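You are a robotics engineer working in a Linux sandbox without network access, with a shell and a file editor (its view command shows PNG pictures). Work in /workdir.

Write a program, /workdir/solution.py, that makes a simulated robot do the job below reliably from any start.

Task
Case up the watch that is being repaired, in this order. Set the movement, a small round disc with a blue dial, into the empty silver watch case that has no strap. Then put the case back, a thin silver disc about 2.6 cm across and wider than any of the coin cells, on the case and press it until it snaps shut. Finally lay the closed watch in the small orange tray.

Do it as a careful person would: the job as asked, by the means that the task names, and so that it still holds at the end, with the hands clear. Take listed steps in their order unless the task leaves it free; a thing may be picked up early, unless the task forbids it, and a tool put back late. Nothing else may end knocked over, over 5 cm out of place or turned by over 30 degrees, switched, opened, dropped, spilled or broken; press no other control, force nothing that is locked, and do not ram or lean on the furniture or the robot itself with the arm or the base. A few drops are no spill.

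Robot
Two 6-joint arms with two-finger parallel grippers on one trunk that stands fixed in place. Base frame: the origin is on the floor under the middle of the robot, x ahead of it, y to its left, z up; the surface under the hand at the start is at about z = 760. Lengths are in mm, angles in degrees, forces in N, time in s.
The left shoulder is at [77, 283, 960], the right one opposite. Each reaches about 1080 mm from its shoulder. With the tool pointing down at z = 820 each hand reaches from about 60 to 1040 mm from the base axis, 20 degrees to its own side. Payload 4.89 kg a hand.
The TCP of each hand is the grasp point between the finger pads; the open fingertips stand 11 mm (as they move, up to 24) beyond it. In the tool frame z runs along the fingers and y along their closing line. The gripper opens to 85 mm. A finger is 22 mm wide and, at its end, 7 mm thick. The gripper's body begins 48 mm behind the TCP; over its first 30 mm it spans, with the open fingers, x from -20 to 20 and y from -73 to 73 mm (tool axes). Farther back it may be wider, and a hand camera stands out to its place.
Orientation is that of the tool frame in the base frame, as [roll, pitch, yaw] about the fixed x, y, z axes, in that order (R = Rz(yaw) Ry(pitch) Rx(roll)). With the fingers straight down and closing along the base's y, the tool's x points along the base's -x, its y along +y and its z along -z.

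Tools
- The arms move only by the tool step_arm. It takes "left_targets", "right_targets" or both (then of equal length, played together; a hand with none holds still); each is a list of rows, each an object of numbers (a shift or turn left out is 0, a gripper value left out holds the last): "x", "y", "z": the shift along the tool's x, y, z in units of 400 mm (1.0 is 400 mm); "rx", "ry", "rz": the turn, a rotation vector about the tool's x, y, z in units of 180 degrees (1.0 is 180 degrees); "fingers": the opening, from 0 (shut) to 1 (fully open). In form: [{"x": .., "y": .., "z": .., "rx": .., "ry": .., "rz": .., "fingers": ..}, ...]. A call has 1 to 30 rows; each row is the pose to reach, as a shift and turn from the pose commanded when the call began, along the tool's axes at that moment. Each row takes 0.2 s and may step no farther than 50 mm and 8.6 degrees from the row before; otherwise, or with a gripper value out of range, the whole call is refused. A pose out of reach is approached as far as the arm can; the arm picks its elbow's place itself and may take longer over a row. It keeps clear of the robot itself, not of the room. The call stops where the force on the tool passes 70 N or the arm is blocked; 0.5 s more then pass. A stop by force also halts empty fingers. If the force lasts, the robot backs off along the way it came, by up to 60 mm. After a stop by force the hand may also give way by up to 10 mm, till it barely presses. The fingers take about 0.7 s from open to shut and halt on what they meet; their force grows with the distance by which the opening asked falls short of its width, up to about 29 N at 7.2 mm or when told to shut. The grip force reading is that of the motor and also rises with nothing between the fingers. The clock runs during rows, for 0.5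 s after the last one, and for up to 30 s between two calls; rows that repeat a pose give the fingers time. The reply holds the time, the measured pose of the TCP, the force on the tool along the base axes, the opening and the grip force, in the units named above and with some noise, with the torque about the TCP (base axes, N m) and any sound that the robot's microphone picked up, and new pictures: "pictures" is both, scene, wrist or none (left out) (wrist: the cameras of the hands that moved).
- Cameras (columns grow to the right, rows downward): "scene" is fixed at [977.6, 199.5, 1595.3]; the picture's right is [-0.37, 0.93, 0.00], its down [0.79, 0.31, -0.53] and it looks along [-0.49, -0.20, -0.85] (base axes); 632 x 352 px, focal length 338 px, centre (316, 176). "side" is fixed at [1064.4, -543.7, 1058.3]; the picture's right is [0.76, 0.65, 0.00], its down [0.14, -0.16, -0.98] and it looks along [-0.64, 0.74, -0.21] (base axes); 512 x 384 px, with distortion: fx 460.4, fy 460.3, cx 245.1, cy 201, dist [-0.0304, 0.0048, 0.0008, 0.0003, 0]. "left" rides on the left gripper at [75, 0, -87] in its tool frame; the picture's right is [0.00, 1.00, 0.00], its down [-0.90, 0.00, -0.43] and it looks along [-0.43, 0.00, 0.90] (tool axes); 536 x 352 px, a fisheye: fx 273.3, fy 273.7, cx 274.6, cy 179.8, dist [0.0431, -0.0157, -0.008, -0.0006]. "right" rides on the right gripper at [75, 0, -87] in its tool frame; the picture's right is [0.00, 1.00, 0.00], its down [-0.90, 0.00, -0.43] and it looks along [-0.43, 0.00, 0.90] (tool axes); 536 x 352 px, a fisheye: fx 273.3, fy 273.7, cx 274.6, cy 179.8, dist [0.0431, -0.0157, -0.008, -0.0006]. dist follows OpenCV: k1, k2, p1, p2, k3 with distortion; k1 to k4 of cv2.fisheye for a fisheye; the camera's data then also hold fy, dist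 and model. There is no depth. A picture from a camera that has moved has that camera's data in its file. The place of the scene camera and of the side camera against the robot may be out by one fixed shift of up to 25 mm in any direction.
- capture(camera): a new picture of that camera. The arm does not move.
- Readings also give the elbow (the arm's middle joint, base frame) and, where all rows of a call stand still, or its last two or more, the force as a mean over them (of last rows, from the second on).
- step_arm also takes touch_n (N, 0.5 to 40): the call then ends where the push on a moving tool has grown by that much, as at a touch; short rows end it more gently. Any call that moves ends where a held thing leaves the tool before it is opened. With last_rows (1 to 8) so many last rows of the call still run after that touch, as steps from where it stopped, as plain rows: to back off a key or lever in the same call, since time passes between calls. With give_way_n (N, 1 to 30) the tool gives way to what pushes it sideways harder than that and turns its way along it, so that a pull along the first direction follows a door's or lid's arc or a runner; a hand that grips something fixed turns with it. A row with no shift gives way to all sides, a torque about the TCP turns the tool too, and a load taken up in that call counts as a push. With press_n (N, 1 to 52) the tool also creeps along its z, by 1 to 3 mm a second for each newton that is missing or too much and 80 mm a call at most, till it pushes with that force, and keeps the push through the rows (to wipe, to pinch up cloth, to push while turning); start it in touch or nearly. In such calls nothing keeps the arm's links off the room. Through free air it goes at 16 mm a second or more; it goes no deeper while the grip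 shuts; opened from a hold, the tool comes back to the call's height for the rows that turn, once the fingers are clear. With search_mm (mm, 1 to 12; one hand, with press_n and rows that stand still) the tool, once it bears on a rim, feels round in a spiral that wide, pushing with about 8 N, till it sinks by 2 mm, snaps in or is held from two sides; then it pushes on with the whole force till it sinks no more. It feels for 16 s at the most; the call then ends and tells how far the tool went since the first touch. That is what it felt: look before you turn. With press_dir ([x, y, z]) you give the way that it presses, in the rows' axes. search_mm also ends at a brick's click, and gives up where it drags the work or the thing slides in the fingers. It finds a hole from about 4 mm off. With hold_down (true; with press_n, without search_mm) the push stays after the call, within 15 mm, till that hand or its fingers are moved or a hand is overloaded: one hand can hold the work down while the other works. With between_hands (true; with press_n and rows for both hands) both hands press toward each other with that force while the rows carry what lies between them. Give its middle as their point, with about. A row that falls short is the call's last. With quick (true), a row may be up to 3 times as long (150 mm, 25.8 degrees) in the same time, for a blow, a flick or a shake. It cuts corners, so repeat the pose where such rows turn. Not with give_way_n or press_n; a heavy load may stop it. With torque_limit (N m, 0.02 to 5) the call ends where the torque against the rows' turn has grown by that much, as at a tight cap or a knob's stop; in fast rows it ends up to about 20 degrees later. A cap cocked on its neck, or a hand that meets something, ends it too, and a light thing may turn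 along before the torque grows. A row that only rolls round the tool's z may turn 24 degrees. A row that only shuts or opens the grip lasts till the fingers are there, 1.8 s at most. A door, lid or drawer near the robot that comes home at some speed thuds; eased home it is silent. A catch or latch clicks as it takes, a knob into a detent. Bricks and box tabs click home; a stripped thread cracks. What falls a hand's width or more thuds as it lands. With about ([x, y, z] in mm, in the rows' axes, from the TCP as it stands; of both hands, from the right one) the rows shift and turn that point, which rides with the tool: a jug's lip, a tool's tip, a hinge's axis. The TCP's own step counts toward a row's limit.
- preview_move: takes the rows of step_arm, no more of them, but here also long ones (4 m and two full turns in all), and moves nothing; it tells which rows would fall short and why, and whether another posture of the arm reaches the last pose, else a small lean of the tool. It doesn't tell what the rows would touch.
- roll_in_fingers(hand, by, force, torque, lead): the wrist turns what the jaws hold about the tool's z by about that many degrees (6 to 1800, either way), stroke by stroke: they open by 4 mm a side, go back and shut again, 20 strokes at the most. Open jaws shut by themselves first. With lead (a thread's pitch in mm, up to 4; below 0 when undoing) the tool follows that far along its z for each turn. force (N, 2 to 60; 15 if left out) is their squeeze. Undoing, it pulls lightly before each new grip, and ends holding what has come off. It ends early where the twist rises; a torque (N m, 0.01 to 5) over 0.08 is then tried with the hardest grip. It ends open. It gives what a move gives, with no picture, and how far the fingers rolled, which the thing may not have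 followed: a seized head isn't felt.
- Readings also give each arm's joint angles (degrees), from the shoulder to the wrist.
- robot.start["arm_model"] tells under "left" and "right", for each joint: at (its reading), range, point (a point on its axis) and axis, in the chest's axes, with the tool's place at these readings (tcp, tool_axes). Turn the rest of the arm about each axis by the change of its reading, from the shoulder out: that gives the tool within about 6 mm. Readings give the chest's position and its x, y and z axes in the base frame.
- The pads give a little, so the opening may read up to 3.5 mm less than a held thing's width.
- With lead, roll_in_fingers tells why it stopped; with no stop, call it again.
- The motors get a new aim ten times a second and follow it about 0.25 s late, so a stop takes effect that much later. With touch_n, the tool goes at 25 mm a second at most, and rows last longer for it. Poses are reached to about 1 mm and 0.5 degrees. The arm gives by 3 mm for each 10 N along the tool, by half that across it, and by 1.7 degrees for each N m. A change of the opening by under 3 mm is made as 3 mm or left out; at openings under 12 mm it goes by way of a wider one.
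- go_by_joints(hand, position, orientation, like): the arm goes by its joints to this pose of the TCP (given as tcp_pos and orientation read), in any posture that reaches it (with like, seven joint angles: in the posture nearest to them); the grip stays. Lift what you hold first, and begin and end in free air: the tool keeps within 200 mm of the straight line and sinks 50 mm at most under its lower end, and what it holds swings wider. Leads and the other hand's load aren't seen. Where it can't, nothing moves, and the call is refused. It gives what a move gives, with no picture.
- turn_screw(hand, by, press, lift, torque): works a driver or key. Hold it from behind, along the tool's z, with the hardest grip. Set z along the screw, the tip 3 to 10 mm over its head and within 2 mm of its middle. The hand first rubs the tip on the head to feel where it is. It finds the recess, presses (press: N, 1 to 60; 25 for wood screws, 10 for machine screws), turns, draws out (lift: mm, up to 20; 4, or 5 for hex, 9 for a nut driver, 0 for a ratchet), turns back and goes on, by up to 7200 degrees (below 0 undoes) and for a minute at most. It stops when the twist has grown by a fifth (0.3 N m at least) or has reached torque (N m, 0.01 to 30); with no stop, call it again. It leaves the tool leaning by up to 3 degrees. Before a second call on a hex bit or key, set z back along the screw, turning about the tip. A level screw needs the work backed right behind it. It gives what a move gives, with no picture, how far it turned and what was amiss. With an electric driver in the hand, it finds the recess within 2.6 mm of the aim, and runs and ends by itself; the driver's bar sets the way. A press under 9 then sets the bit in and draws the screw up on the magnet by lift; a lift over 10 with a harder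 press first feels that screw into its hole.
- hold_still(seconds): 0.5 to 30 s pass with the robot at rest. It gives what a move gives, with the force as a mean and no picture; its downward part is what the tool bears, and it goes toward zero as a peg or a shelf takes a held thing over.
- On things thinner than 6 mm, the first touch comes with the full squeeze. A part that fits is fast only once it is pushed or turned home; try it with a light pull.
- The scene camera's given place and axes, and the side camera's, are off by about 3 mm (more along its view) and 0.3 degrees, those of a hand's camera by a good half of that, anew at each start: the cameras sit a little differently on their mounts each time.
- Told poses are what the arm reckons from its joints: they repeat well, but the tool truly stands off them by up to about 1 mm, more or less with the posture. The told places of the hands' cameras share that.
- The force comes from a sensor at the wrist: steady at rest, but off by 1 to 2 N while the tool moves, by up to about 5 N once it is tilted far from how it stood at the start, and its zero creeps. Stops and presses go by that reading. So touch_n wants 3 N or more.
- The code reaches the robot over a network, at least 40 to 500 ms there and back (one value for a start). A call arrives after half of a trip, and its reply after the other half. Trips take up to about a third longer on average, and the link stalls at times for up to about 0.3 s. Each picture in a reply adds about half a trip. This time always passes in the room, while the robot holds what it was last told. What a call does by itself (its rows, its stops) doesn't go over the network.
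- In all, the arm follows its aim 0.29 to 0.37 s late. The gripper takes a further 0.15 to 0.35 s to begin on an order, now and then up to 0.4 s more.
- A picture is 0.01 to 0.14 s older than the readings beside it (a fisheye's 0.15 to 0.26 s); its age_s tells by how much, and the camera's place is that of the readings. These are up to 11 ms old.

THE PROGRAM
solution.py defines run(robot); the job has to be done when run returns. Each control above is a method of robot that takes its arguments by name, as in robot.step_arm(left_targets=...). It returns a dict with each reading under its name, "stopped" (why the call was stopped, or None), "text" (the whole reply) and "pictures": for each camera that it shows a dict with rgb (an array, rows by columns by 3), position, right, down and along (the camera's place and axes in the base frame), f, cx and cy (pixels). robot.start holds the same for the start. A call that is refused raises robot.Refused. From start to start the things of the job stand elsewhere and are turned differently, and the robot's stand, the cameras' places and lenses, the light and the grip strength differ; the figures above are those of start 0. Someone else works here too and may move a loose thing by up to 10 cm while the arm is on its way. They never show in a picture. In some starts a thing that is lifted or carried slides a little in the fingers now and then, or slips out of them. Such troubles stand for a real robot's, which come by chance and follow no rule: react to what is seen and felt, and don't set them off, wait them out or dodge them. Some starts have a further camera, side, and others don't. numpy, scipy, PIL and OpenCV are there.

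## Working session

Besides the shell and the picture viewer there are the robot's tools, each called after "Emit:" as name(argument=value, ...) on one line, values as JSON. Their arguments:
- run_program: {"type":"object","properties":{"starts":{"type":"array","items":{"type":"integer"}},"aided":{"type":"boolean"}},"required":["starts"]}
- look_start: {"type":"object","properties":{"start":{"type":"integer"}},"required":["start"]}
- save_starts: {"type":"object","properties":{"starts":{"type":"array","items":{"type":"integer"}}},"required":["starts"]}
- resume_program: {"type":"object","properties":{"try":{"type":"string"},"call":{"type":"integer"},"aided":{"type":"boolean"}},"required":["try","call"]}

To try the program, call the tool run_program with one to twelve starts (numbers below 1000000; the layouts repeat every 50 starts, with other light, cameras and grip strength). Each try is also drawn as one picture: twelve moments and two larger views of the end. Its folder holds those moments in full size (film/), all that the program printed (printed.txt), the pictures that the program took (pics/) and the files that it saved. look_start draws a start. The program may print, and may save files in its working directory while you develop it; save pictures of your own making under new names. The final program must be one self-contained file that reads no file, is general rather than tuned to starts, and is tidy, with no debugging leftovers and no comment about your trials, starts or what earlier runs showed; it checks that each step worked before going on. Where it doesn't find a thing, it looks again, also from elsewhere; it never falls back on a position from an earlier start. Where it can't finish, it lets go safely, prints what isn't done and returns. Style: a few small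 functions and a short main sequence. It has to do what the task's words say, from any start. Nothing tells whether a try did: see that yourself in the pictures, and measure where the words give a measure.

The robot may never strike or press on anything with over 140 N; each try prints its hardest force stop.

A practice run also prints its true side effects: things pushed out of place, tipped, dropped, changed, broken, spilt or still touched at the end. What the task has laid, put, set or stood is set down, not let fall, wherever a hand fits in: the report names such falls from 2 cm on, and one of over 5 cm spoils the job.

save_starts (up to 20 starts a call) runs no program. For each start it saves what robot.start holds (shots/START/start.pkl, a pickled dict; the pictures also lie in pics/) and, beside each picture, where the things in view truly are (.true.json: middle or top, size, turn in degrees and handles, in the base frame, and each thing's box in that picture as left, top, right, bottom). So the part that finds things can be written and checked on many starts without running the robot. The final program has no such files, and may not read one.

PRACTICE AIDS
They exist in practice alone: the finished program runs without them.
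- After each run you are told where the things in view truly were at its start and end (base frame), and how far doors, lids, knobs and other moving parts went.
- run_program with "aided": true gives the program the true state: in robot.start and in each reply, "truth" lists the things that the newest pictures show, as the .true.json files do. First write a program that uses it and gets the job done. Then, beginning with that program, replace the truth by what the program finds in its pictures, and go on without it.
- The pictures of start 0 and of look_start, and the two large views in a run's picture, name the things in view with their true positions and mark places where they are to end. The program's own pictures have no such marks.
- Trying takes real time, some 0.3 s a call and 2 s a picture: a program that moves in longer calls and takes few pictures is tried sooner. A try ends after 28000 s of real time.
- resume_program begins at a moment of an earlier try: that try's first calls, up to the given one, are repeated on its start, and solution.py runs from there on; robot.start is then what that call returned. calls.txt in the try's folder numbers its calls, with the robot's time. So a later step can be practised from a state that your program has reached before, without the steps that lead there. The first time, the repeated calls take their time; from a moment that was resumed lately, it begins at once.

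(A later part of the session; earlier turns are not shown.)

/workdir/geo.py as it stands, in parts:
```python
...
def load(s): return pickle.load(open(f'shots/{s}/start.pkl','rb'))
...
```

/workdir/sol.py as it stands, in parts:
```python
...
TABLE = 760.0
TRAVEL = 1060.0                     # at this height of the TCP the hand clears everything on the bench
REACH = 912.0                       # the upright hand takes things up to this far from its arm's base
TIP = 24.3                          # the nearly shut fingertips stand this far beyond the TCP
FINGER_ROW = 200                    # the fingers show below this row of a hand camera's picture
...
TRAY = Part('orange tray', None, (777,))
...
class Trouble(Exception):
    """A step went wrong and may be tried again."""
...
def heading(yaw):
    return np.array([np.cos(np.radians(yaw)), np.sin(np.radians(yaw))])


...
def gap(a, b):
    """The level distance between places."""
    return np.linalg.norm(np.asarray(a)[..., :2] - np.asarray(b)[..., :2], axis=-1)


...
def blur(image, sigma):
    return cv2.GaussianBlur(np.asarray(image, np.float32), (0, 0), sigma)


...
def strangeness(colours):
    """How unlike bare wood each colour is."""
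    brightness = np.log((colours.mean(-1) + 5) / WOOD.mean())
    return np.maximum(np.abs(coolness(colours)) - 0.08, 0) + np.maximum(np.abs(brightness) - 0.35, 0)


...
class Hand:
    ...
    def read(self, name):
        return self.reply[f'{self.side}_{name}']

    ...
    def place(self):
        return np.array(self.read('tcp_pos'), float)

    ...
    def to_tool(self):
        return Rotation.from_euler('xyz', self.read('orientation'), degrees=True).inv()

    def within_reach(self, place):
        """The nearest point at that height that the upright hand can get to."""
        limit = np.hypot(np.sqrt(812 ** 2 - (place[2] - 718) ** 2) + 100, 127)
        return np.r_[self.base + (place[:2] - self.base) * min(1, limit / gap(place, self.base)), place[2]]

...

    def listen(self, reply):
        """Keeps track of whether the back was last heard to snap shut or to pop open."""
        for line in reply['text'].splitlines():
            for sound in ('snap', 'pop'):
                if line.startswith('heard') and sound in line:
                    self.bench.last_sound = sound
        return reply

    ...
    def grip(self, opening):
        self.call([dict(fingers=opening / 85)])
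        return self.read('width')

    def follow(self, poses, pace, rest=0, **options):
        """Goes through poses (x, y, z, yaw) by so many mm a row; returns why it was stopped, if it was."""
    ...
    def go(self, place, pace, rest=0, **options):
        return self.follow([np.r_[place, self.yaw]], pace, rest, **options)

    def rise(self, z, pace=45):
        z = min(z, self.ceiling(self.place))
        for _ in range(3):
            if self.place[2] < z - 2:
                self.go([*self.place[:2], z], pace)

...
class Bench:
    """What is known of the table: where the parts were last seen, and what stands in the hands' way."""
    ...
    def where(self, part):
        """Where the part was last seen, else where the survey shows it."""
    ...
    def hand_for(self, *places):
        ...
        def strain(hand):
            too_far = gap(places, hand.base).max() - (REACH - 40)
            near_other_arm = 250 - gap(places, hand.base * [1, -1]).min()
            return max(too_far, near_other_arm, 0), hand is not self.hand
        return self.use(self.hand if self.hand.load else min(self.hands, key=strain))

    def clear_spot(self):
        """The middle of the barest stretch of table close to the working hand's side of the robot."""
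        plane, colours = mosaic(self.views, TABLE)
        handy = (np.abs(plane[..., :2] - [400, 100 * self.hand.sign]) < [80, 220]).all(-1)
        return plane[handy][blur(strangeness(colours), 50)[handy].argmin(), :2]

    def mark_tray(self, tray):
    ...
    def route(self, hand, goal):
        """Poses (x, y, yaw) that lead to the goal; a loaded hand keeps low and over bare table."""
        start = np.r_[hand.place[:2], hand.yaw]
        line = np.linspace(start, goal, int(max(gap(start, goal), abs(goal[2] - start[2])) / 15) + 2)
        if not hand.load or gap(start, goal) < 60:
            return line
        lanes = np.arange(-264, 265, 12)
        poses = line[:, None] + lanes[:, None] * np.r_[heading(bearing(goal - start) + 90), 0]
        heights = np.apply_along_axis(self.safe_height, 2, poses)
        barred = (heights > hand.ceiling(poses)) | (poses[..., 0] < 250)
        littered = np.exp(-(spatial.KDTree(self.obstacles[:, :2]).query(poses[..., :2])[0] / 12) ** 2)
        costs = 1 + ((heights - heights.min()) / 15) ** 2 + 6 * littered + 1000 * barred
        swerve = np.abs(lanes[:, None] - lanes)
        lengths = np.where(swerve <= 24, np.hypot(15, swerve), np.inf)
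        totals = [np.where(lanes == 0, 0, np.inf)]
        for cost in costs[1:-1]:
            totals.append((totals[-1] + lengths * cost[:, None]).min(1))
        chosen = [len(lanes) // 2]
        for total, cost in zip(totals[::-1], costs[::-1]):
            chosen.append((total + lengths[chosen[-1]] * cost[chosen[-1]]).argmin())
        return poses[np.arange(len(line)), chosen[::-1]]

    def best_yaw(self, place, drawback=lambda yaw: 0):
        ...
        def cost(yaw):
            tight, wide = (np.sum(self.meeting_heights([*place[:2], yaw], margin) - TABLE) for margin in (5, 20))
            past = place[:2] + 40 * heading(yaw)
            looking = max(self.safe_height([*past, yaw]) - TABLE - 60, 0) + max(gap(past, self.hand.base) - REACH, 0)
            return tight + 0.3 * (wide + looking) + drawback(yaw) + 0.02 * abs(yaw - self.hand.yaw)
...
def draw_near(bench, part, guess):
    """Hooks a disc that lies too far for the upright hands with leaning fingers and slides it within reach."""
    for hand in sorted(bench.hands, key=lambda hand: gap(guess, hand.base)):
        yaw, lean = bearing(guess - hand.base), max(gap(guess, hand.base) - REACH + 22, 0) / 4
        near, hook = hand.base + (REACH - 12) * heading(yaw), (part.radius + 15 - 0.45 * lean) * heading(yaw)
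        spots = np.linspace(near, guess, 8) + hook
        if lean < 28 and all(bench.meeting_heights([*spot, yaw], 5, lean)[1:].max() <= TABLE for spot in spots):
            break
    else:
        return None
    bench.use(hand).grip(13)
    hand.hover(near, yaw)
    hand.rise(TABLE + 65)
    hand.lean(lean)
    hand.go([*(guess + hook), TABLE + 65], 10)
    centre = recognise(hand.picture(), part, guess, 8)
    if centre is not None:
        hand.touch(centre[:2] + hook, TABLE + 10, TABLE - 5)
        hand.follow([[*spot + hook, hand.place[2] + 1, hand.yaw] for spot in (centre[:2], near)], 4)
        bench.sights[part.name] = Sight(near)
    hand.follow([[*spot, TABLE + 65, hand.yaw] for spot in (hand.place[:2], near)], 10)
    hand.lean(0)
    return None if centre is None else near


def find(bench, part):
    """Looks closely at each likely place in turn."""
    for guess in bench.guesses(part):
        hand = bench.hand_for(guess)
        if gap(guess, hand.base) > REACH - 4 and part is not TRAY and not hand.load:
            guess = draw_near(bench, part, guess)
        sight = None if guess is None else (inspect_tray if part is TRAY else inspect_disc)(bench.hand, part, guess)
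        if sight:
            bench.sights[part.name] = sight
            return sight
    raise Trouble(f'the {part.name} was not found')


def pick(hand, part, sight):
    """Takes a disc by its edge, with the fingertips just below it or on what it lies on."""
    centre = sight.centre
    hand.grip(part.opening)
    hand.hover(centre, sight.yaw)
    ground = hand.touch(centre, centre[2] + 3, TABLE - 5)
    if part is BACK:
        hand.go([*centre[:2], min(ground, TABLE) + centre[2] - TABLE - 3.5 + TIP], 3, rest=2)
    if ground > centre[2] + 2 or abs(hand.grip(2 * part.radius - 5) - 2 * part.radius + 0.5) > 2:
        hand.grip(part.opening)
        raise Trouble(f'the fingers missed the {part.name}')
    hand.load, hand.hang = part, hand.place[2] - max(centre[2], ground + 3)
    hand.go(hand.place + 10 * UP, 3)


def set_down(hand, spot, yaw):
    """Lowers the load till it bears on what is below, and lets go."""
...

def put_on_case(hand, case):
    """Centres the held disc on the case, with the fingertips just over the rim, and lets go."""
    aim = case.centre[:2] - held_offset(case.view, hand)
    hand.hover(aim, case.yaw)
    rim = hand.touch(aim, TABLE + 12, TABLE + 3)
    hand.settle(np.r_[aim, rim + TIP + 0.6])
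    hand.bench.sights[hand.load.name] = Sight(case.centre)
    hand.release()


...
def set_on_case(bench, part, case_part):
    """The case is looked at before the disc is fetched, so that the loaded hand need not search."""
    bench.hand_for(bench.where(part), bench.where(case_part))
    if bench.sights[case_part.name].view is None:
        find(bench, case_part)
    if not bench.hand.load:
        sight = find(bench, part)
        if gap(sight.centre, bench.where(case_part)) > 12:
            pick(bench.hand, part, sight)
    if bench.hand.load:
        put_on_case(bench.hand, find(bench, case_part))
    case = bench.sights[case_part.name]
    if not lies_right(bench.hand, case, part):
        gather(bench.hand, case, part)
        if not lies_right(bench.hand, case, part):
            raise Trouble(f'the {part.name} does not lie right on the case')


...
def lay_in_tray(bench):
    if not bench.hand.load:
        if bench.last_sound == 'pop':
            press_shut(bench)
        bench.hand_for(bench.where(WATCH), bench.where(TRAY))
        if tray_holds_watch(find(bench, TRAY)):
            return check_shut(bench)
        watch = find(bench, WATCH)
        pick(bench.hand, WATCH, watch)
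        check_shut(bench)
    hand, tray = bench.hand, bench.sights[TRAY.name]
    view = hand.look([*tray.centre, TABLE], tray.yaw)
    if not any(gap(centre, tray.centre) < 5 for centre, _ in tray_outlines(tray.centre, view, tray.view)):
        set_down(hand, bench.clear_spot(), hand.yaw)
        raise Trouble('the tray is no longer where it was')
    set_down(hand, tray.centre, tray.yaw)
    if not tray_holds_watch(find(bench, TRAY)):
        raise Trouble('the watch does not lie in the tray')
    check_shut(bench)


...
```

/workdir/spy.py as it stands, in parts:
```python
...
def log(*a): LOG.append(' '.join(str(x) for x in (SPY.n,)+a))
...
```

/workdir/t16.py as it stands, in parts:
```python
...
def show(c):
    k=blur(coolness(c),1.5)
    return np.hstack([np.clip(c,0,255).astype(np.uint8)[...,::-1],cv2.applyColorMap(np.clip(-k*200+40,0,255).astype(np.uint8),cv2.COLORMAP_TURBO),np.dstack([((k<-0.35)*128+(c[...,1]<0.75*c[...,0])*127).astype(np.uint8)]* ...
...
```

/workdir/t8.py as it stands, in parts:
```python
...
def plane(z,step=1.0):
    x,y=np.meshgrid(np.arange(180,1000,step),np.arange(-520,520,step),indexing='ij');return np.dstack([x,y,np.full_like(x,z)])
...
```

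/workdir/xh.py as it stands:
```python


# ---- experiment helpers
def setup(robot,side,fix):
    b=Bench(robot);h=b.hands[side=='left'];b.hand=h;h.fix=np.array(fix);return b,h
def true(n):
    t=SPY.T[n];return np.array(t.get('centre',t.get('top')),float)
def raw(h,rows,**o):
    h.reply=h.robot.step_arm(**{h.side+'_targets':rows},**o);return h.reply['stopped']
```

```bash
cd /workdir && cut -c1-330 runs/042_start1/log.txt; python - <<'EOF'
import pickle,cv2,numpy as np
K=pickle.load(open('/workdir/runs/042_start1/keep.pkl','rb'))
ims=[p['rgb'][...,::-1] for n,p,T in K]
cv2.imwrite('/workdir/v/a.png',np.vstack([np.hstack(ims[:2]),np.hstack(ims[2:4])]))
EOF
```

```text
5 touch 760.05 at [329.3 149.7 784.2] off [-0.7 -0.3]
11 [ 330.1  300.1 1059.8]
14 [221, 300] [": the arm would meet the robot's body; short by 88.0 mm and 0.0 degrees; no clear posture ", ": the arm would meet the robot's body; short by 71.0 mm and 10.0 degrees; another posture ", ": the arm would meet the robot's body; short by 71.0 mm and 21.0 degrees; another posture "]
17 [260, 300] [": the arm would meet the robot's body; short by 46.0 mm and 0.0 degrees; no clear posture ", ": the arm would meet the robot's body; short by 46.0 mm and 7.0 degrees; another posture o", ": the arm would meet the robot's body; short by 46.0 mm and 14.0 degrees; another posture "]
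20 [300, 300] ['ok', 'ok', 'ok']
23 [ 329.6  449.5 1060. ]
26 [221, 450] [": the arm would meet the robot's body; short by 91.0 mm and 0.0 degrees; no clear posture ", ": the arm would meet the robot's body; short by 115.0 mm and 18.0 degrees; no clear postur", ": the arm would meet the robot's body; short by 137.0 mm and 42.0 degrees; no clear postur"]
29 [260, 450] [": the arm would meet the robot's body; short by 71.0 mm and 0.0 degrees; another posture o", ": the arm would meet the robot's body; short by 71.0 mm and 12.0 degrees; another posture ", ": the arm would meet the robot's body; short by 91.0 mm and 29.0 degrees; another posture "]
32 [300, 450] [": the arm would meet the robot's body; short by 43.0 mm and 0.0 degrees; no clear posture ", ": the arm would meet the robot's body; short by 43.0 mm and 7.0 degrees; no clear posture ", ": the arm would meet the robot's body; short by 43.0 mm and 14.0 degrees; no clear posture"]
35 [ 330.5  600.9 1059.1]
38 [221, 600] [": the arm would meet the robot's body; short by 40.0 mm and 0.0 degrees; no clear posture ", ": the arm would meet the robot's body; short by 40.0 mm and 6.0 degrees; no clear posture ", ": the arm would meet the robot's body; short by 40.0 mm and 12.0 degrees; no clear posture"]
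41 [260, 600] ['ok', 'ok', 'ok']
44 [300, 600] ['ok', 'ok', 'ok']
47 [ 329.9  749.6 1059.6]
50 [221, 750] ['ok', 'ok', 'ok']
53 [260, 750] ['ok', 'ok', 'ok']
56 [300, 750] ['ok', 'ok', 'ok']
59 [221, 550] [": the arm would meet the robot's body; short by 61.0 mm and 0.0 degrees; another posture o", ": the arm would meet the robot's body; short by 61.0 mm and 8.0 degrees; another posture o", ": the arm would meet the robot's body; short by 61.0 mm and 15.0 degrees; another posture "]
62 [221, 650] ['ok', 'ok', 'ok']
65 [271, 550] [": the arm would meet the robot's body; short by 28.0 mm and 0.0 degrees; no clear posture ", ": the arm would meet the robot's body; short by 28.0 mm and 4.0 degrees; no clear posture ", ": the arm would meet the robot's body; short by 27.0 mm and 7.0 degrees; no clear posture "]
68 [271, 650] ['ok', 'ok', 'ok']
68 cpu 0 [e back [330.0, 150.0, 761.0] y-175.0 t0] [h case [473.0, 267.0, 763.0] y105.0 t0] [s tray [380.0, -202.0, 763.0] y-163.0 tNone] [vement [473.0, 267.0, 765.0] y45.0 t8]
```

View /workdir/v/a.png

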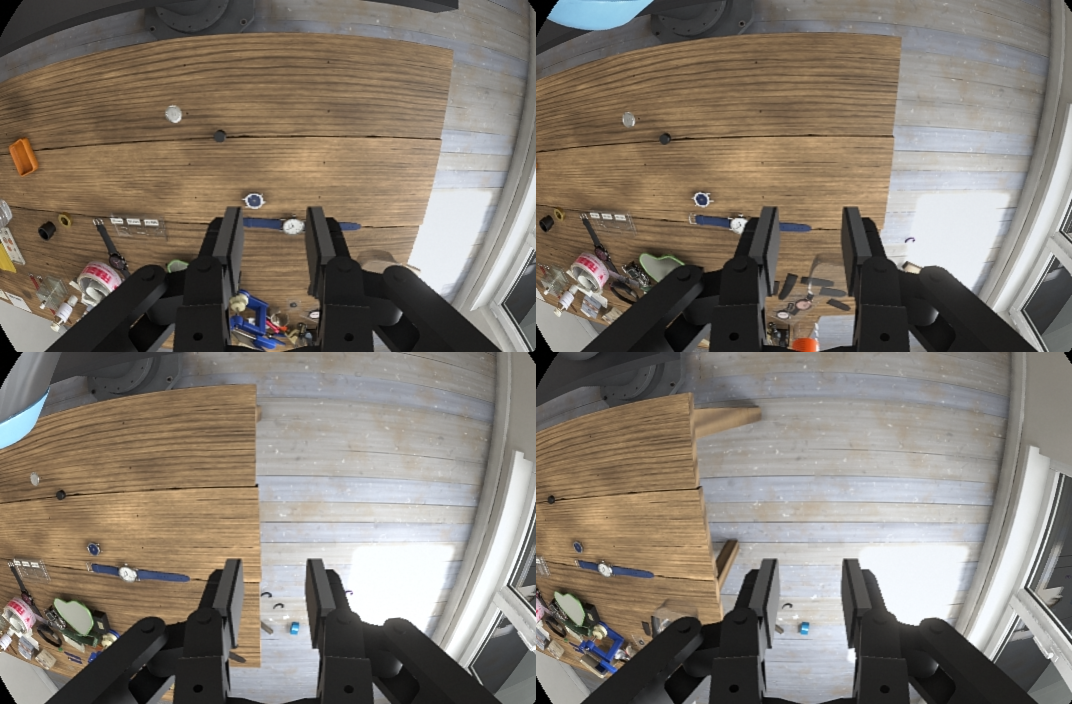

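```bash
cd /workdir
cat > x11.py <<'EOF'
def _run(robot):
    b=Bench(robot);R,L=b.hands
    for h in b.hands: h.rise(TRAVEL+40);h.grip(30)
    def ok(h,p,yaw):
        d=np.r_[p,yaw]-np.r_[h.place,h.yaw]
        row=dict(zip(('x','y','z','rz'),np.r_[h.to_tool.apply(d[:3])/400,-d[3]/180]))
        return 'every row' in robot.preview_move(**{h.side+'_targets':[row]})['text']
    def least(h,base,bear,z,yaw):
        lo,hi=150,342
        for _ in range(5):
            m=(lo+hi)/2
            if ok(h,[*(base+m*heading(bear)),z],yaw): hi=m
            else: lo=m
        return int(hi)
    for work,idle in((L,R),(R,L)):
        idle.follow([[730,440*idle.sign,1100,0]],45);work.follow([[450,0,1100,0]],45)
        for z in(785,910,1060):
            for bear in(-10,-40):
                log(work.side,z,bear,'own',[least(work,work.base,bear*work.sign,z,y) for y in(-90,0,90)],'other',[least(work,idle.base,bear*idle.sign,z,y) for y in(-90,0,90)])
    # what a real move into the zone reports
    R.follow([[330,-300,1060,0]],45);s=R.go([240,-360,1060],45,rest=2,touch_n=10);log(s,R.place,R.read('orientation'),R.reply['text'][:300])
EOF
cat sol.py spy.py xh.py x11.py > solution.py
```

```text
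(no output)
```

Emit:
run_program(starts=[3], aided=true)

```text
start 3: the program ran to its end; ended at 200 s after 370 calls; force stops 0; side effects: none; picture: runs/043_start3/film.png
truly, at the start (base frame, mm): watch movement middle [817.0, 59.0, 762.0], turned 90.0 degrees; watch case well top [433.0, -77.0, 763.0], turned -32.0 degrees; watch case middle [433.0, -77.0, 763.0], turned 46.0 degrees; orange parts tray top [413.0, 24.0, 763.0], turned -56.0 degrees; lid middle [515.0, -425.0, 970.0], turned 90.0 degrees; stopped watch middle [520.0, 280.0, 765.0], turned 176.0 degrees; blue watch short strap middle [518.0, 227.0, 762.0], turned to -0.0 degrees (shut -100.0, open 35.0); eyeglass loupe middle [550.0, -250.0, 776.0], turned 90.0 degrees; blue watch long strap middle [526.0, 344.0, 762.0], turned to -0.1 degrees (shut -100.0, open 35.0); water bottle middle [515.0, -425.0, 866.0], turned 90.0 degrees; movement holder middle [525.0, -185.0, 765.0], turned 90.0 degrees; press lever middle [739.0, 216.0, 850.0], turned to 0.0 degrees (shut -59.0, open 7.0); case back middle [365.0, 170.0, 771.0], turned 90.0 degrees; tape roll middle [683.0, -148.0, 784.0], turned 90.0 degrees; cell box lid middle [656.0, 166.0, 781.0], turned to -0.0 degrees (shut 0.0, open 150.0); black cap middle [365.0, 170.0, 765.0], turned 90.0 degrees
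truly, at the end (base frame, mm): watch movement middle [817.0, 59.0, 762.0], turned 90.0 degrees; watch case well top [433.0, -77.0, 763.0], turned -32.0 degrees; watch case middle [433.0, -77.0, 763.0], turned 46.0 degrees; orange parts tray top [413.0, 24.0, 763.0], turned -56.0 degrees; lid middle [816.0, 389.0, 968.0], turned 70.0 degrees; drink bottle middle [816.0, 389.0, 866.0], turned 70.0 degrees; lid middle [515.0, -425.0, 970.0], turned 90.0 degrees; lid middle [622.0, 438.0, 801.0], turned 76.0 degrees; resin watch short strap middle [818.0, 338.0, 796.0], turned to 0.0 degrees (shut -10.0, open 80.0); press lever middle [739.0, 216.0, 850.0], turned to 0.0 degrees (shut -59.0, open 7.0); worn strap middle [731.0, 451.0, 761.0], turned 55.0 degrees; worn strap end middle [699.0, 459.0, 761.0], turned to -0.0 degrees (shut -70.0, open 70.0); worn strap end middle [746.0, 473.0, 761.0], turned to -0.0 degrees (shut -70.0, open 70.0); worn strap middle [692.0, 434.0, 761.0], turned 76.0 degrees; rose watch middle [733.0, 386.0, 764.0], turned 55.0 degrees; rose watch short strap middle [708.0, 399.0, 762.0], turned to -0.0 degrees (shut -100.0, open 35.0)
truly, parts that move: blue watch short strap turns from -100 (shut) to 35 (open) degrees: -0 at the start, -0 to -0 on the way, -0 at the end; blue watch long strap turns from -100 (shut) to 35 (open) degrees: -0.1 at the start, -0.1 to -0.1 on the way, -0.1 at the end; press lever turns from -59 (shut) to 7 (open) degrees: 0 at the start, 0 to 0 on the way, 0 at the end; cell box lid turns from 0 (shut) to 150 (open) degrees: -0 at the start, -0 to -0 on the way, -0 at the end; press ram slides from -14 (shut) to 2 (open) mm: 0 at the start, 0 to 0 on the way, 0 at the end; black watch short strap turns from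 -100 (shut) to 35 (open) degrees: 0.6 at the start, 0.6 to 0.6 on the way, 0.6 at the end; small spray bottle trigger turns from 0 (shut) to 20 (open) degrees: -0 at the start, -0 to -0 on the way, -0 at the end; brown watch short strap turns from -100 (shut) to 35 (open) degrees: -0 at the start, -0 to -0 on the way, -0 at the end
```

```bash
cd /workdir && cut -c1-400 runs/043_start3/log.txt
```

```text
36 left 785 -10 own [270, 270, 270] other [222, 222, 222]
66 left 785 -40 own [270, 270, 270] other [228, 240, 228]
96 left 910 -10 own [198, 204, 198] other [258, 258, 258]
126 left 910 -40 own [204, 216, 204] other [258, 288, 258]
156 left 1060 -10 own [186, 186, 186] other [342, 342, 342]
186 left 1060 -40 own [156, 156, 156] other [342, 342, 342]
218 right 785 -10 own [270, 270, 270] other [222, 222, 222]
248 right 785 -40 own [270, 270, 270] other [228, 240, 228]
278 right 910 -10 own [198, 204, 198] other [258, 258, 258]
308 right 910 -40 own [204, 216, 204] other [258, 288, 258]
338 right 1060 -10 own [186, 186, 186] other [342, 342, 342]
368 right 1060 -40 own [156, 156, 156] other [342, 342, 342]
370 None [ 239.8 -360.  1061. ] [180.0, 0.0, 180.0] time_s: 200.2
left_tcp_pos: [729.7, 441.0, 1098.9]
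left_orientation: [180.0, 0.0, 180.0]
left_force: [0.3, -0.3, 0.1]
left_mean force: [0.14, -0.21, 0.09]
left_wrist_torque: [0.05, 0.06, 0.03]
left_width: 30.4
left_grasp_force: 0.1
left_joint angles: [-13.3, 22.8, 0.0, 68.9, 91.6, 90.0, -13.3]
left_
370 cpu 1 [e back [365.0, 170.0, 771.0] y90.0 t0] [s tray [413.0, 24.0, 763.0] y-56.0 tNone] [h case [433.0, -77.0, 763.0] y46.0 t0] [vement [817.0, 59.0, 762.0] y90.0 t0]
```

```bash
cd /workdir
python - <<'EOF'
s=open('sol.py').read()
def rep(a,b,n=1):
    global s
    assert s.count(a)==n,(s.count(a),a)
    s=s.replace(a,b)
rep('''REACH = 912.0                       # the upright hand takes things up to this far from its arm's base
''','''NEAR, REACH = 272.0, 908.0          # the upright hand takes things between these distances from its arm's base
APART = 242.0                       # and no closer than this to the other arm's base
''')
a=s.index('    def within_reach');b=s.index('    def listen')
s=s[:a]+'''    def shortfall(self, places):
        """How far the places lie outside the region in which the upright hand can work; below 0 inside it."""
        own, other = gap(places, self.base), gap(places, self.base * [1, -1])
        return np.max([own - REACH, NEAR - own, APART - other], axis=0)

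    def within_reach(self, place):
        """The nearest point at that height that the upright hand can get to."""
        limit = np.hypot(np.sqrt(812 ** 2 - (place[2] - 718) ** 2) + 100, 127)
        distance = gap(place, self.base)
        return np.r_[self.base + (place[:2] - self.base) * np.clip(distance, NEAR, limit) / distance, place[2]]

    def ceiling(self, places):
        """The greatest heights that the upright hand can get to over the places."""
        stretch = np.sqrt(np.maximum(gap(places, self.base) ** 2 - 127 ** 2, 0)) - 100
        under_other_arm = TABLE + 50 + 2.2 * (gap(places, self.base * [1, -1]) - APART)
        return np.minimum(718 + np.sqrt(np.maximum(813 ** 2 - stretch ** 2, 0)), under_other_arm)

'''+s[b:]
rep('''            too_far = gap(places, hand.base).max() - (REACH - 40)
            near_other_arm = 250 - gap(places, hand.base * [1, -1]).min()
            return max(too_far, near_other_arm, 0), hand is not self.hand
''','''            return max(hand.shortfall(places).max(), -10), hand is not self.hand
''')
rep('''        handy = (np.abs(plane[..., :2] - [400, 100 * self.hand.sign]) < [80, 220]).all(-1)
        return plane[handy][blur(strangeness(colours), 50)[handy].argmin(), :2]
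''','''        handy = (np.abs(plane[..., :2] - [400, 80 * self.hand.sign]) < [80, 200]).all(-1)
        taken = sum(np.exp(-(gap(plane, sight.centre) / 60) ** 2) for sight in self.sights.values())
        return plane[handy][(blur(strangeness(colours), 50) + taken)[handy].argmin(), :2]
''')
rep("barred = (heights > hand.ceiling(poses)) | (poses[..., 0] < 250)","barred = (heights > hand.ceiling(poses)) | (hand.shortfall(poses) > 0) | (poses[..., 0] < 250)")
rep("max(gap(past, self.hand.base) - REACH, 0)","max(self.hand.shortfall(past), 0)")
rep("if gap(guess, hand.base) > REACH - 4 and part","if gap(guess, hand.base) > REACH and part")
rep("max(gap(guess, hand.base) - REACH + 22, 0) / 4","max(gap(guess, hand.base) - REACH + 18, 0) / 4")
rep("(REACH - 12) * heading(yaw)","(REACH - 12) * heading(yaw)")
rep("min(ground, TABLE) + centre[2] - TABLE - 3.5 + TIP","min(ground, TABLE) + max(centre[2] - TABLE - 5.5, 0) + TIP")
rep('''def put_on_case(hand, case):''','''def pass_on_if_needed(hand, goal):
    """A load that this hand cannot bring to the goal is left on bare table for the other one."""
    if hand.shortfall(goal) > 0:
        set_down(hand, hand.bench.clear_spot(), hand.yaw)
        raise Trouble('the other hand has to take over')


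def put_on_case(hand, case):''')
rep('''    if bench.hand.load:
        put_on_case(''','''    if bench.hand.load:
        pass_on_if_needed(bench.hand, bench.where(case_part))
        put_on_case(''')
rep('''    hand, tray = bench.hand, bench.sights[TRAY.name]
''','''    hand, tray = bench.hand, bench.sights[TRAY.name]
    pass_on_if_needed(hand, tray.centre)
''')
open('sol.py','w').write(s)
EOF
cat sol.py spy.py > solution.py; python -c "import solution"; cat > show.sh <<'EOF'
#!/bin/bash
# show.sh 044 -> short account of each try
for d in runs/$1_*; do echo "== $d $(grep -E 'cpu' $d/log.txt | grep -oE '\[(e back|vement)[^]]*\][^]]*\]' | tr '\n' ' ')"; grep -E '!!|PRINT|gather|draw_near|lies_right False|touch 76[789]\.' $d/log.txt | sed -E 's/; the commanded.*now the//; s/stopped in row [0-9]+//; s/ at \[.*//' | cut -c1-150 | tr '\n' '|'; echo; done
EOF
chmod +x show.sh
```

```text
(no output)
```

Emit:
run_program(starts=[10,13,26,35,70,76], aided=true)

```text
start 10: the program ran to its end; ended at 669 s after 463 calls; force stops 0; side effects: none; picture: runs/044_start10/film.png
truly, at the start (base frame, mm): watch movement middle [817.0, 159.0, 762.0], turned 90.0 degrees; watch case well top [316.0, 132.0, 763.0], turned 139.0 degrees; watch case middle [316.0, 132.0, 763.0], turned -143.0 degrees; orange parts tray top [423.0, -282.0, 763.0], turned -22.0 degrees; lid middle [817.0, -234.0, 860.0], turned 170.0 degrees; lid middle [515.0, -325.0, 970.0], turned 90.0 degrees; scent bottle middle [740.0, -234.0, 809.0], turned 85.0 degrees; oil bottle middle [817.0, -234.0, 811.0], turned 170.0 degrees; press lever middle [739.0, 316.0, 850.0], turned to 0.0 degrees (shut -59.0, open 7.0); display stand middle [697.0, -75.0, 794.0], turned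 52.0 degrees; frosted cap middle [794.0, -204.0, 772.0], turned 90.0 degrees; water bottle middle [515.0, -325.0, 866.0], turned 90.0 degrees; cell box lid middle [656.0, 266.0, 781.0], turned to -0.0 degrees (shut 0.0, open 150.0); press ram middle [705.0, 274.0, 801.0], slid to 0.0 (shut -14.0, open 2.0); heart mirror middle [646.0, 201.0, 773.0], turned 90.0 degrees; eyeglass loupe middle [550.0, -150.0, 776.0], turned 90.0 degrees
truly, at the end (base frame, mm): watch movement middle [423.0, -284.0, 768.0], turned -165.0 degrees; watch case well top [423.0, -284.0, 767.0], turned -163.0 degrees; watch case middle [423.0, -284.0, 767.0], turned -85.0 degrees; orange parts tray top [423.0, -282.0, 763.0], turned -22.0 degrees; lid middle [515.0, -325.0, 970.0], turned 90.0 degrees; water bottle middle [515.0, -325.0, 866.0], turned 90.0 degrees; small spray bottle trigger middle [773.0, -598.0, 940.0], turned to -0.0 degrees (shut 0.0, open 20.0); plastic beaker middle [515.0, -410.0, 815.0], turned 90.0 degrees; case back middle [423.0, -284.0, 772.0], turned 117.0 degrees; parts tray middle [423.0, -282.0, 769.0], turned -26.0 degrees; small spray bottle middle [742.0, -598.0, 872.0], turned -180.0 degrees; tester arm middle [547.0, -485.0, 819.0], turned to -0.0 degrees (shut 0.0, open 36.0); lid middle [817.0, -234.0, 860.0], turned 170.0 degrees; button cell middle [587.0, -369.0, 767.0], turned 130.0 degrees; button cell middle [587.0, -400.0, 767.0], turned 90.0 degrees; coin cell middle [616.0, -369.0, 766.0], turned -150.0 degrees
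truly, parts that move: press lever turns from -59 (shut) to 7 (open) degrees: 0 at the start, 0 to 0 on the way, 0 at the end; cell box lid turns from 0 (shut) to 150 (open) degrees: -0 at the start, -0 to -0 on the way, -0 at the end; press ram slides from -14 (shut) to 2 (open) mm: 0 at the start, 0 to 0 on the way, 0 at the end; blue watch short strap turns from -100 (shut) to 35 (open) degrees: -0 at the start, -0 to -0 on the way, -0 at the end; brown watch short strap turns from -100 (shut) to 35 (open) degrees: -0 at the start, -0 to -0 on the way, -0 at the end; resin watch short strap turns from -10 (shut) to 80 (open) degrees: 0 at the start, 0 to 0 on the way, 0 at the end; mint pack lid turns from 0 (shut) to 130 (open) degrees: -0 at the start, -0 to -0 on the way, -0 at the end; clove pack lid turns from 0 (shut) to 130 (open) degrees: 0 at the start, 0 to 0 on the way, 0 at the end
251 Trouble: the case back does not lie right on the case.
296 Trouble: the case back does not lie right on the case.
341 Trouble: the case back does not lie right on the case.
405 Trouble: the watch case slipped out of the fingers.
463 The closed watch lies in the tray.

start 13: the program ran to its end; ended at 591 s after 312 calls; force stops 0; side effects: none; picture: runs/044_start13/film.png
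truly, at the start (base frame, mm): watch movement middle [815.0, -28.0, 762.0], turned -105.0 degrees; watch case well top [298.0, -105.0, 763.0], turned -177.0 degrees; watch case middle [298.0, -105.0, 763.0], turned -99.0 degrees; orange parts tray top [413.0, -178.0, 763.0], turned 134.0 degrees; blue watch short strap middle [518.0, 177.0, 762.0], turned to -0.0 degrees (shut -100.0, open 35.0); lid middle [515.0, -475.0, 970.0], turned 90.0 degrees; eyeglass loupe middle [550.0, -300.0, 776.0], turned 90.0 degrees; cell box lid middle [656.0, 116.0, 781.0], turned to -0.0 degrees (shut 0.0, open 150.0); stopped watch middle [520.0, 230.0, 765.0], turned 176.0 degrees; heart mirror middle [646.0, 51.0, 773.0], turned 90.0 degrees; display stand middle [697.0, -224.0, 794.0], turned 52.0 degrees; cell box middle [656.0, 116.0, 770.0], turned 82.0 degrees; tape roll middle [683.0, -197.0, 784.0], turned 90.0 degrees; press lever middle [739.0, 167.0, 850.0], turned to 0.0 degrees (shut -59.0, open 7.0); press ram middle [705.0, 124.0, 801.0], slid to 0.0 (shut -14.0, open 2.0); scent bottle middle [740.0, -384.0, 809.0], turned 85.0 degrees
truly, at the end (base frame, mm): watch movement middle [411.0, -179.0, 769.0], turned -24.0 degrees; watch case well top [411.0, -179.0, 767.0], turned 143.0 degrees; watch case middle [411.0, -179.0, 767.0], turned -139.0 degrees; orange parts tray top [413.0, -178.0, 763.0], turned 134.0 degrees; lid middle [515.0, -475.0, 970.0], turned 90.0 degrees; lid middle [817.0, -383.0, 860.0], turned 170.0 degrees; case back middle [411.0, -179.0, 772.0], turned 52.0 degrees; parts tray middle [413.0, -178.0, 769.0], turned 130.0 degrees; scent bottle middle [740.0, -384.0, 809.0], turned 85.0 degrees; bar box lid middle [529.0, -50.0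, 777.0], turned to -0.0 degrees (shut 0.0, open 170.0); oil bottle middle [817.0, -383.0, 811.0], turned 170.0 degrees; movement holder middle [525.0, -235.0, 765.0], turned 90.0 degrees; black watch short strap middle [567.0, -141.0, 762.0], turned to 0.6 degrees (shut -100.0, open 35.0); spring bar box middle [528.0, -50.0, 768.0], turned 90.0 degrees; water bottle middle [515.0, -475.0, 866.0], turned 90.0 degrees; eyeglass loupe middle [550.0, -300.0, 776.0], turned 90.0 degrees
truly, parts that move: blue watch short strap turns from -100 (shut) to 35 (open) degrees: -0 at the start, -0 to -0 on the way, -0 at the end; cell box lid turns from 0 (shut) to 150 (open) degrees: -0 at the start, -0 to -0 on the way, -0 at the end; press lever turns from -59 (shut) to 7 (open) degrees: 0 at the start, 0 to 0 on the way, 0 at the end; press ram slides from -14 (shut) to 2 (open) mm: 0 at the start, 0 to 0 on the way, 0 at the end; blue watch long strap turns from -100 (shut) to 35 (open) degrees: -0.1 at the start, -0.1 to -0.1 on the way, -0.1 at the end; buckle strap end turns from -100 (shut) to 100 (open) degrees: -0.3 at the start, -0.3 to -0.3 on the way, -0.3 at the end; clove pack lid turns from 0 (shut) to 130 (open) degrees: 0 at the start, 0 to 0 on the way, 0 at the end; blue strap end turns from -100 (shut) to 100 (open) degrees: -0 at the start, -0 to -0 on the way, -0 at the end
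312 The closed watch lies in the tray.

start 26: the program ran to its end; ended at 439 s after 298 calls; force stops 0; side effects: none; picture: runs/044_start26/film.png
truly, at the start (base frame, mm): watch movement middle [806.0, 3.0, 762.0], turned 72.0 degrees; watch case well top [341.0, 214.0, 763.0], turned -33.0 degrees; watch case middle [341.0, 214.0, 763.0], turned 45.0 degrees; orange parts tray top [424.0, -360.0, 763.0], turned -94.0 degrees; lid middle [515.0, -425.0, 970.0], turned 90.0 degrees; press lever middle [738.0, 217.0, 850.0], turned to 0.0 degrees (shut -59.0, open 7.0); mobile phone middle [761.0, 179.0, 826.0], turned 51.0 degrees; press ram middle [705.0, 174.0, 801.0], slid to 0.0 (shut -14.0, open 2.0); case press middle [719.0, 191.0, 808.0], turned 52.0 degrees; lid middle [816.0, 389.0, 968.0], turned 70.0 degrees; cell box lid middle [656.0, 166.0, 781.0], turned to -0.0 degrees (shut 0.0, open 150.0); worn strap middle [673.0, 328.0, 761.0], turned -9.0 degrees; worn strap end middle [693.0, 325.0, 761.0], turned to -0.0 degrees (shut -70.0, open 70.0); parts bag middle [732.0, 289.0, 765.0], its own corners [[758.0, 275.0, 763.0], [756.0, 308.0, 765.0], [708.0, 304.0, 766.0], [709.0, 272.0, 767.0]], 100% lying open; cell box middle [656.0, 166.0, 770.0], turned 82.0 degrees; spare movement middle [737.0, 289.0, 762.0], turned 91.0 degrees
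truly, at the end (base frame, mm): watch movement middle [423.0, -360.0, 769.0], turned 77.0 degrees; watch case well top [423.0, -360.0, 767.0], turned -90.0 degrees; watch case middle [423.0, -360.0, 767.0], turned -12.0 degrees; orange parts tray top [424.0, -360.0, 763.0], turned -94.0 degrees; lid middle [515.0, -425.0, 970.0], turned 90.0 degrees; water bottle middle [515.0, -425.0, 866.0], turned 90.0 degrees; lid middle [817.0, -333.0, 860.0], turned 170.0 degrees; case back middle [423.0, -360.0, 772.0], turned 11.0 degrees; parts tray middle [424.0, -360.0, 769.0], turned -98.0 degrees; small spray bottle trigger middle [773.0, -698.0, 940.0], turned to -0.0 degrees (shut 0.0, open 20.0); eyeglass loupe middle [550.0, -250.0, 776.0], turned 90.0 degrees; scent bottle middle [740.0, -334.0, 809.0], turned 85.0 degrees; oil bottle middle [817.0, -333.0, 811.0], turned 170.0 degrees; plastic beaker middle [515.0, -510.0, 815.0], turned 90.0 degrees; movement holder middle [525.0, -185.0, 765.0], turned 90.0 degrees; brown watch short strap middle [774.0, -417.0, 762.0], turned to -0.0 degrees (shut -100.0, open 35.0)
truly, parts that move: press lever turns from -59 (shut) to 7 (open) degrees: 0 at the start, 0 to 0 on the way, 0 at the end; press ram slides from -14 (shut) to 2 (open) mm: 0 at the start, 0 to 0 on the way, 0 at the end; cell box lid turns from 0 (shut) to 150 (open) degrees: -0 at the start, -0 to -0 on the way, -0 at the end; worn strap end turns from -70 (shut) to 70 (open) degrees: -0 at the start, -0 to -0 on the way, -0 at the end; clove pack lid turns from 0 (shut) to 130 (open) degrees: 0 at the start, 0 to 0 on the way, 0 at the end; mint pack lid turns from 0 (shut) to 130 (open) degrees: -0 at the start, -0 to -0 on the way, -0 at the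 end; black watch long strap turns from -100 (shut) to 35 (open) degrees: -0.3 at the start, -0.3 to -0.3 on the way, -0.3 at the end; black watch short strap turns from -100 (shut) to 35 (open) degrees: 0.6 at the start, 0.6 to 0.6 on the way, 0.6 at the end
298 The closed watch lies in the tray.

start 35: the program ran to its end; ended at 526 s after 313 calls; force stops 0; side effects: none; picture: runs/044_start35/film.png
truly, at the start (base frame, mm): watch movement middle [867.0, 159.0, 762.0], turned 90.0 degrees; watch case well top [361.0, 28.0, 763.0], turned 7.0 degrees; watch case middle [361.0, 28.0, 763.0], turned 85.0 degrees; orange parts tray top [460.0, -254.0, 763.0], turned -109.0 degrees; lid middle [565.0, -325.0, 970.0], turned 90.0 degrees; water bottle middle [565.0, -325.0, 866.0], turned 90.0 degrees; blue watch short strap middle [568.0, 327.0, 762.0], turned to -0.0 degrees (shut -100.0, open 35.0); heart mirror middle [696.0, 201.0, 773.0], turned 90.0 degrees; cell box lid middle [706.0, 266.0, 781.0], turned to -0.0 degrees (shut 0.0, open 150.0); eyeglass loupe middle [600.0, -150.0, 776.0], turned 90.0 degrees; press lever middle [789.0, 316.0, 850.0], turned to 0.0 degrees (shut -59.0, open 7.0); cell box middle [706.0, 266.0, 770.0], turned 82.0 degrees; press ram middle [755.0, 274.0, 801.0], slid to 0.0 (shut -14.0, open 2.0); stopped watch middle [570.0, 380.0, 765.0], turned 176.0 degrees; bar box lid middle [579.0, 100.0, 777.0], turned to -0.0 degrees (shut 0.0, open 170.0); black watch head middle [685.0, 156.0, 766.0], turned 120.0 degrees
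truly, at the end (base frame, mm): watch movement middle [460.0, -254.0, 769.0], turned 169.0 degrees; watch case well top [460.0, -254.0, 767.0], turned -88.0 degrees; watch case middle [460.0, -254.0, 767.0], turned -10.0 degrees; orange parts tray top [460.0, -254.0, 763.0], turned -109.0 degrees; lid middle [565.0, -325.0, 970.0], turned 90.0 degrees; water bottle middle [565.0, -325.0, 866.0], turned 90.0 degrees; small spray bottle trigger middle [823.0, -598.0, 940.0], turned to -0.0 degrees (shut 0.0, open 20.0); case back middle [460.0, -254.0, 772.0], turned 17.0 degrees; parts tray middle [460.0, -254.0, 769.0], turned -113.0 degrees; plastic beaker middle [565.0, -410.0, 815.0], turned 90.0 degrees; small spray bottle middle [792.0, -598.0, 872.0], turned -180.0 degrees; tester arm middle [597.0, -485.0, 819.0], turned to -0.0 degrees (shut 0.0, open 36.0); eyeglass loupe middle [600.0, -150.0, 776.0], turned 90.0 degrees; button cell middle [724.0, -400.0, 765.0], turned -30.0 degrees; coin cell middle [695.0, -400.0, 765.0], turned -110.0 degrees; button cell middle [637.0, -369.0, 767.0], turned 130.0 degrees
truly, parts that move: blue watch short strap turns from -100 (shut) to 35 (open) degrees: -0 at the start, -0 to -0 on the way, -0 at the end; cell box lid turns from 0 (shut) to 150 (open) degrees: -0 at the start, -0 to -0 on the way, -0 at the end; press lever turns from -59 (shut) to 7 (open) degrees: 0 at the start, 0 to 0 on the way, 0 at the end; press ram slides from -14 (shut) to 2 (open) mm: 0 at the start, 0 to 0 on the way, 0 at the end; bar box lid turns from 0 (shut) to 170 (open) degrees: -0 at the start, -0 to -0 on the way, -0 at the end; mint pack lid turns from 0 (shut) to 130 (open) degrees: -0 at the start, -0 to -0 on the way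, -0 at the end; clove pack lid turns from 0 (shut) to 130 (open) degrees: 0 at the start, 0 to 0 on the way, 0 at the end; resin watch short strap turns from -10 (shut) to 80 (open) degrees: 0 at the start, 0 to 0 on the way, 0 at the end
313 The closed watch lies in the tray.

start 70: the program ran to its end; ended at 471 s after 273 calls; force stops 1, the hardest at 70 N; side effects: none; picture: runs/044_start70/film.png
truly, at the start (base frame, mm): watch movement middle [645.0, 268.0, 762.0], turned 24.0 degrees; watch case well top [279.0, 62.0, 763.0], turned 73.0 degrees; watch case middle [279.0, 62.0, 763.0], turned 151.0 degrees; orange parts tray top [389.0, -378.0, 763.0], turned 113.0 degrees; lid middle [816.0, 439.0, 968.0], turned 70.0 degrees; press lever middle [739.0, 266.0, 850.0], turned to 0.0 degrees (shut -59.0, open 7.0); lid middle [515.0, -375.0, 970.0], turned 90.0 degrees; drink bottle middle [816.0, 439.0, 866.0], turned 70.0 degrees; display stand middle [697.0, -125.0, 794.0], turned 52.0 degrees; lid middle [622.0, 488.0, 801.0], turned 76.0 degrees; tape roll middle [683.0, -98.0, 784.0], turned 90.0 degrees; eyeglass loupe middle [550.0, -200.0, 776.0], turned 90.0 degrees; mobile phone middle [761.0, 228.0, 826.0], turned 51.0 degrees; worn strap middle [673.0, 378.0, 761.0], turned -10.0 degrees; worn strap end middle [693.0, 374.0, 761.0], turned to -0.0 degrees (shut -70.0, open 70.0); leather strap middle middle [681.0, 403.0, 762.0], turned to 0.0 degrees (shut -70.0, open 70.0)
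truly, at the end (base frame, mm): watch case well top [389.0, -378.0, 767.0], turned 127.0 degrees; watch case middle [389.0, -378.0, 767.0], turned -155.0 degrees; orange parts tray top [389.0, -378.0, 763.0], turned 113.0 degrees; lid middle [515.0, -375.0, 970.0], turned 90.0 degrees; water bottle middle [515.0, -375.0, 866.0], turned 90.0 degrees; small spray bottle trigger middle [773.0, -648.0, 940.0], turned to -0.0 degrees (shut 0.0, open 20.0); case back middle [389.0, -378.0, 772.0], turned 169.0 degrees; plastic beaker middle [515.0, -460.0, 815.0], turned 90.0 degrees; parts tray middle [389.0, -378.0, 769.0], turned 109.0 degrees; lid middle [817.0, -284.0, 860.0], turned 170.0 degrees; tester arm middle [547.0, -535.0, 819.0], turned to -0.0 degrees (shut 0.0, open 36.0); button cell middle [587.0, -419.0, 767.0], turned 130.0 degrees; eyeglass loupe middle [550.0, -200.0, 776.0], turned 90.0 degrees; button cell middle [587.0, -450.0, 767.0], turned 90.0 degrees; small spray bottle middle [742.0, -648.0, 872.0], turned -180.0 degrees; coin cell middle [616.0, -419.0, 766.0], turned -150.0 degrees
truly, parts that move: press lever turns from -59 (shut) to 7 (open) degrees: 0 at the start, 0 to 0 on the way, 0 at the end; worn strap end turns from -70 (shut) to 70 (open) degrees: -0 at the start, -0 to -0 on the way, -0 at the end; leather strap middle turns from -70 (shut) to 70 (open) degrees: 0 at the start, 0 to 0 on the way, 0 at the end; mint pack lid turns from 0 (shut) to 130 (open) degrees: -0 at the start, -0 to -0 on the way, -0 at the end; clove pack lid turns from 0 (shut) to 130 (open) degrees: 0 at the start, 0 to 0 on the way, 0 at the end; resin watch short strap turns from -10 (shut) to 80 (open) degrees: 0 at the start, 0 to 0 on the way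, 0 at the end; black watch short strap turns from -100 (shut) to 35 (open) degrees: 0.6 at the start, 0.6 to 0.6 on the way, 0.6 at the end; resin watch long strap turns from -10 (shut) to 80 (open) degrees: -0 at the start, -0 to -0 on the way, -0 at the end
273 The closed watch lies in the tray.

start 76: the program ran to its end; ended at 490 s after 327 calls; force stops 0; side effects: none; picture: runs/044_start76/film.png
truly, at the start (base frame, mm): watch movement middle [806.0, 3.0, 762.0], turned 72.0 degrees; watch case well top [341.0, 214.0, 763.0], turned -33.0 degrees; watch case middle [341.0, 214.0, 763.0], turned 45.0 degrees; orange parts tray top [424.0, -360.0, 763.0], turned -94.0 degrees; lid middle [515.0, -425.0, 970.0], turned 90.0 degrees; water bottle middle [515.0, -425.0, 866.0], turned 90.0 degrees; scent bottle middle [740.0, -334.0, 809.0], turned 85.0 degrees; lid middle [817.0, -333.0, 860.0], turned 170.0 degrees; button cell middle [645.0, -469.0, 765.0], turned -70.0 degrees; coin cell middle [616.0, -469.0, 766.0], turned -150.0 degrees; button cell middle [587.0, -469.0, 767.0], turned 130.0 degrees; cell tray middle [630.0, -485.0, 765.0], turned 90.0 degrees; coin cell middle [645.0, -500.0, 765.0], turned -110.0 degrees; coin cell middle [616.0, -500.0, 766.0], turned 170.0 degrees; button cell middle [587.0, -500.0, 767.0], turned 90.0 degrees; plastic beaker middle [515.0, -510.0, 815.0], turned 90.0 degrees
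truly, at the end (base frame, mm): watch movement middle [425.0, -361.0, 768.0], turned 89.0 degrees; watch case well top [425.0, -361.0, 767.0], turned -78.0 degrees; watch case middle [425.0, -361.0, 767.0], turned 0.0 degrees; orange parts tray top [424.0, -360.0, 763.0], turned -94.0 degrees; lid middle [515.0, -425.0, 970.0], turned 90.0 degrees; water bottle middle [515.0, -425.0, 866.0], turned 90.0 degrees; lid middle [817.0, -333.0, 860.0], turned 170.0 degrees; case back middle [425.0, -361.0, 772.0], turned 22.0 degrees; parts tray middle [424.0, -360.0, 769.0], turned -98.0 degrees; small spray bottle trigger middle [773.0, -698.0, 940.0], turned to -0.0 degrees (shut 0.0, open 20.0); eyeglass loupe middle [550.0, -250.0, 776.0], turned 90.0 degrees; scent bottle middle [740.0, -334.0, 809.0], turned 85.0 degrees; oil bottle middle [817.0, -333.0, 811.0], turned 170.0 degrees; plastic beaker middle [515.0, -510.0, 815.0], turned 90.0 degrees; movement holder middle [525.0, -185.0, 765.0], turned 90.0 degrees; red watch short strap middle [774.0, -463.0, 762.0], turned to -0.0 degrees (shut -100.0, open 35.0)
truly, parts that move: press lever turns from -59 (shut) to 7 (open) degrees: 0 at the start, 0 to 0 on the way, 0 at the end; press ram slides from -14 (shut) to 2 (open) mm: 0 at the start, 0 to 0 on the way, 0 at the end; cell box lid turns from 0 (shut) to 150 (open) degrees: -0 at the start, -0 to -0 on the way, -0 at the end; blue watch short strap turns from -100 (shut) to 35 (open) degrees: -0 at the start, -0 to -0 on the way, -0 at the end; clove pack lid turns from 0 (shut) to 130 (open) degrees: 0 at the start, 0 to 0 on the way, 0 at the end; mint pack lid turns from 0 (shut) to 130 (open) degrees: -0 at the start, -0 to -0 on the way, -0 at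 the end; black watch long strap turns from -100 (shut) to 35 (open) degrees: -0.3 at the start, -0.3 to -0.3 on the way, -0.3 at the end; black watch short strap turns from -100 (shut) to 35 (open) degrees: 0.6 at the start, 0.6 to 0.6 on the way, 0.6 at the end
260 Trouble: the back did not snap shut.
327 The closed watch lies in the tray.
```

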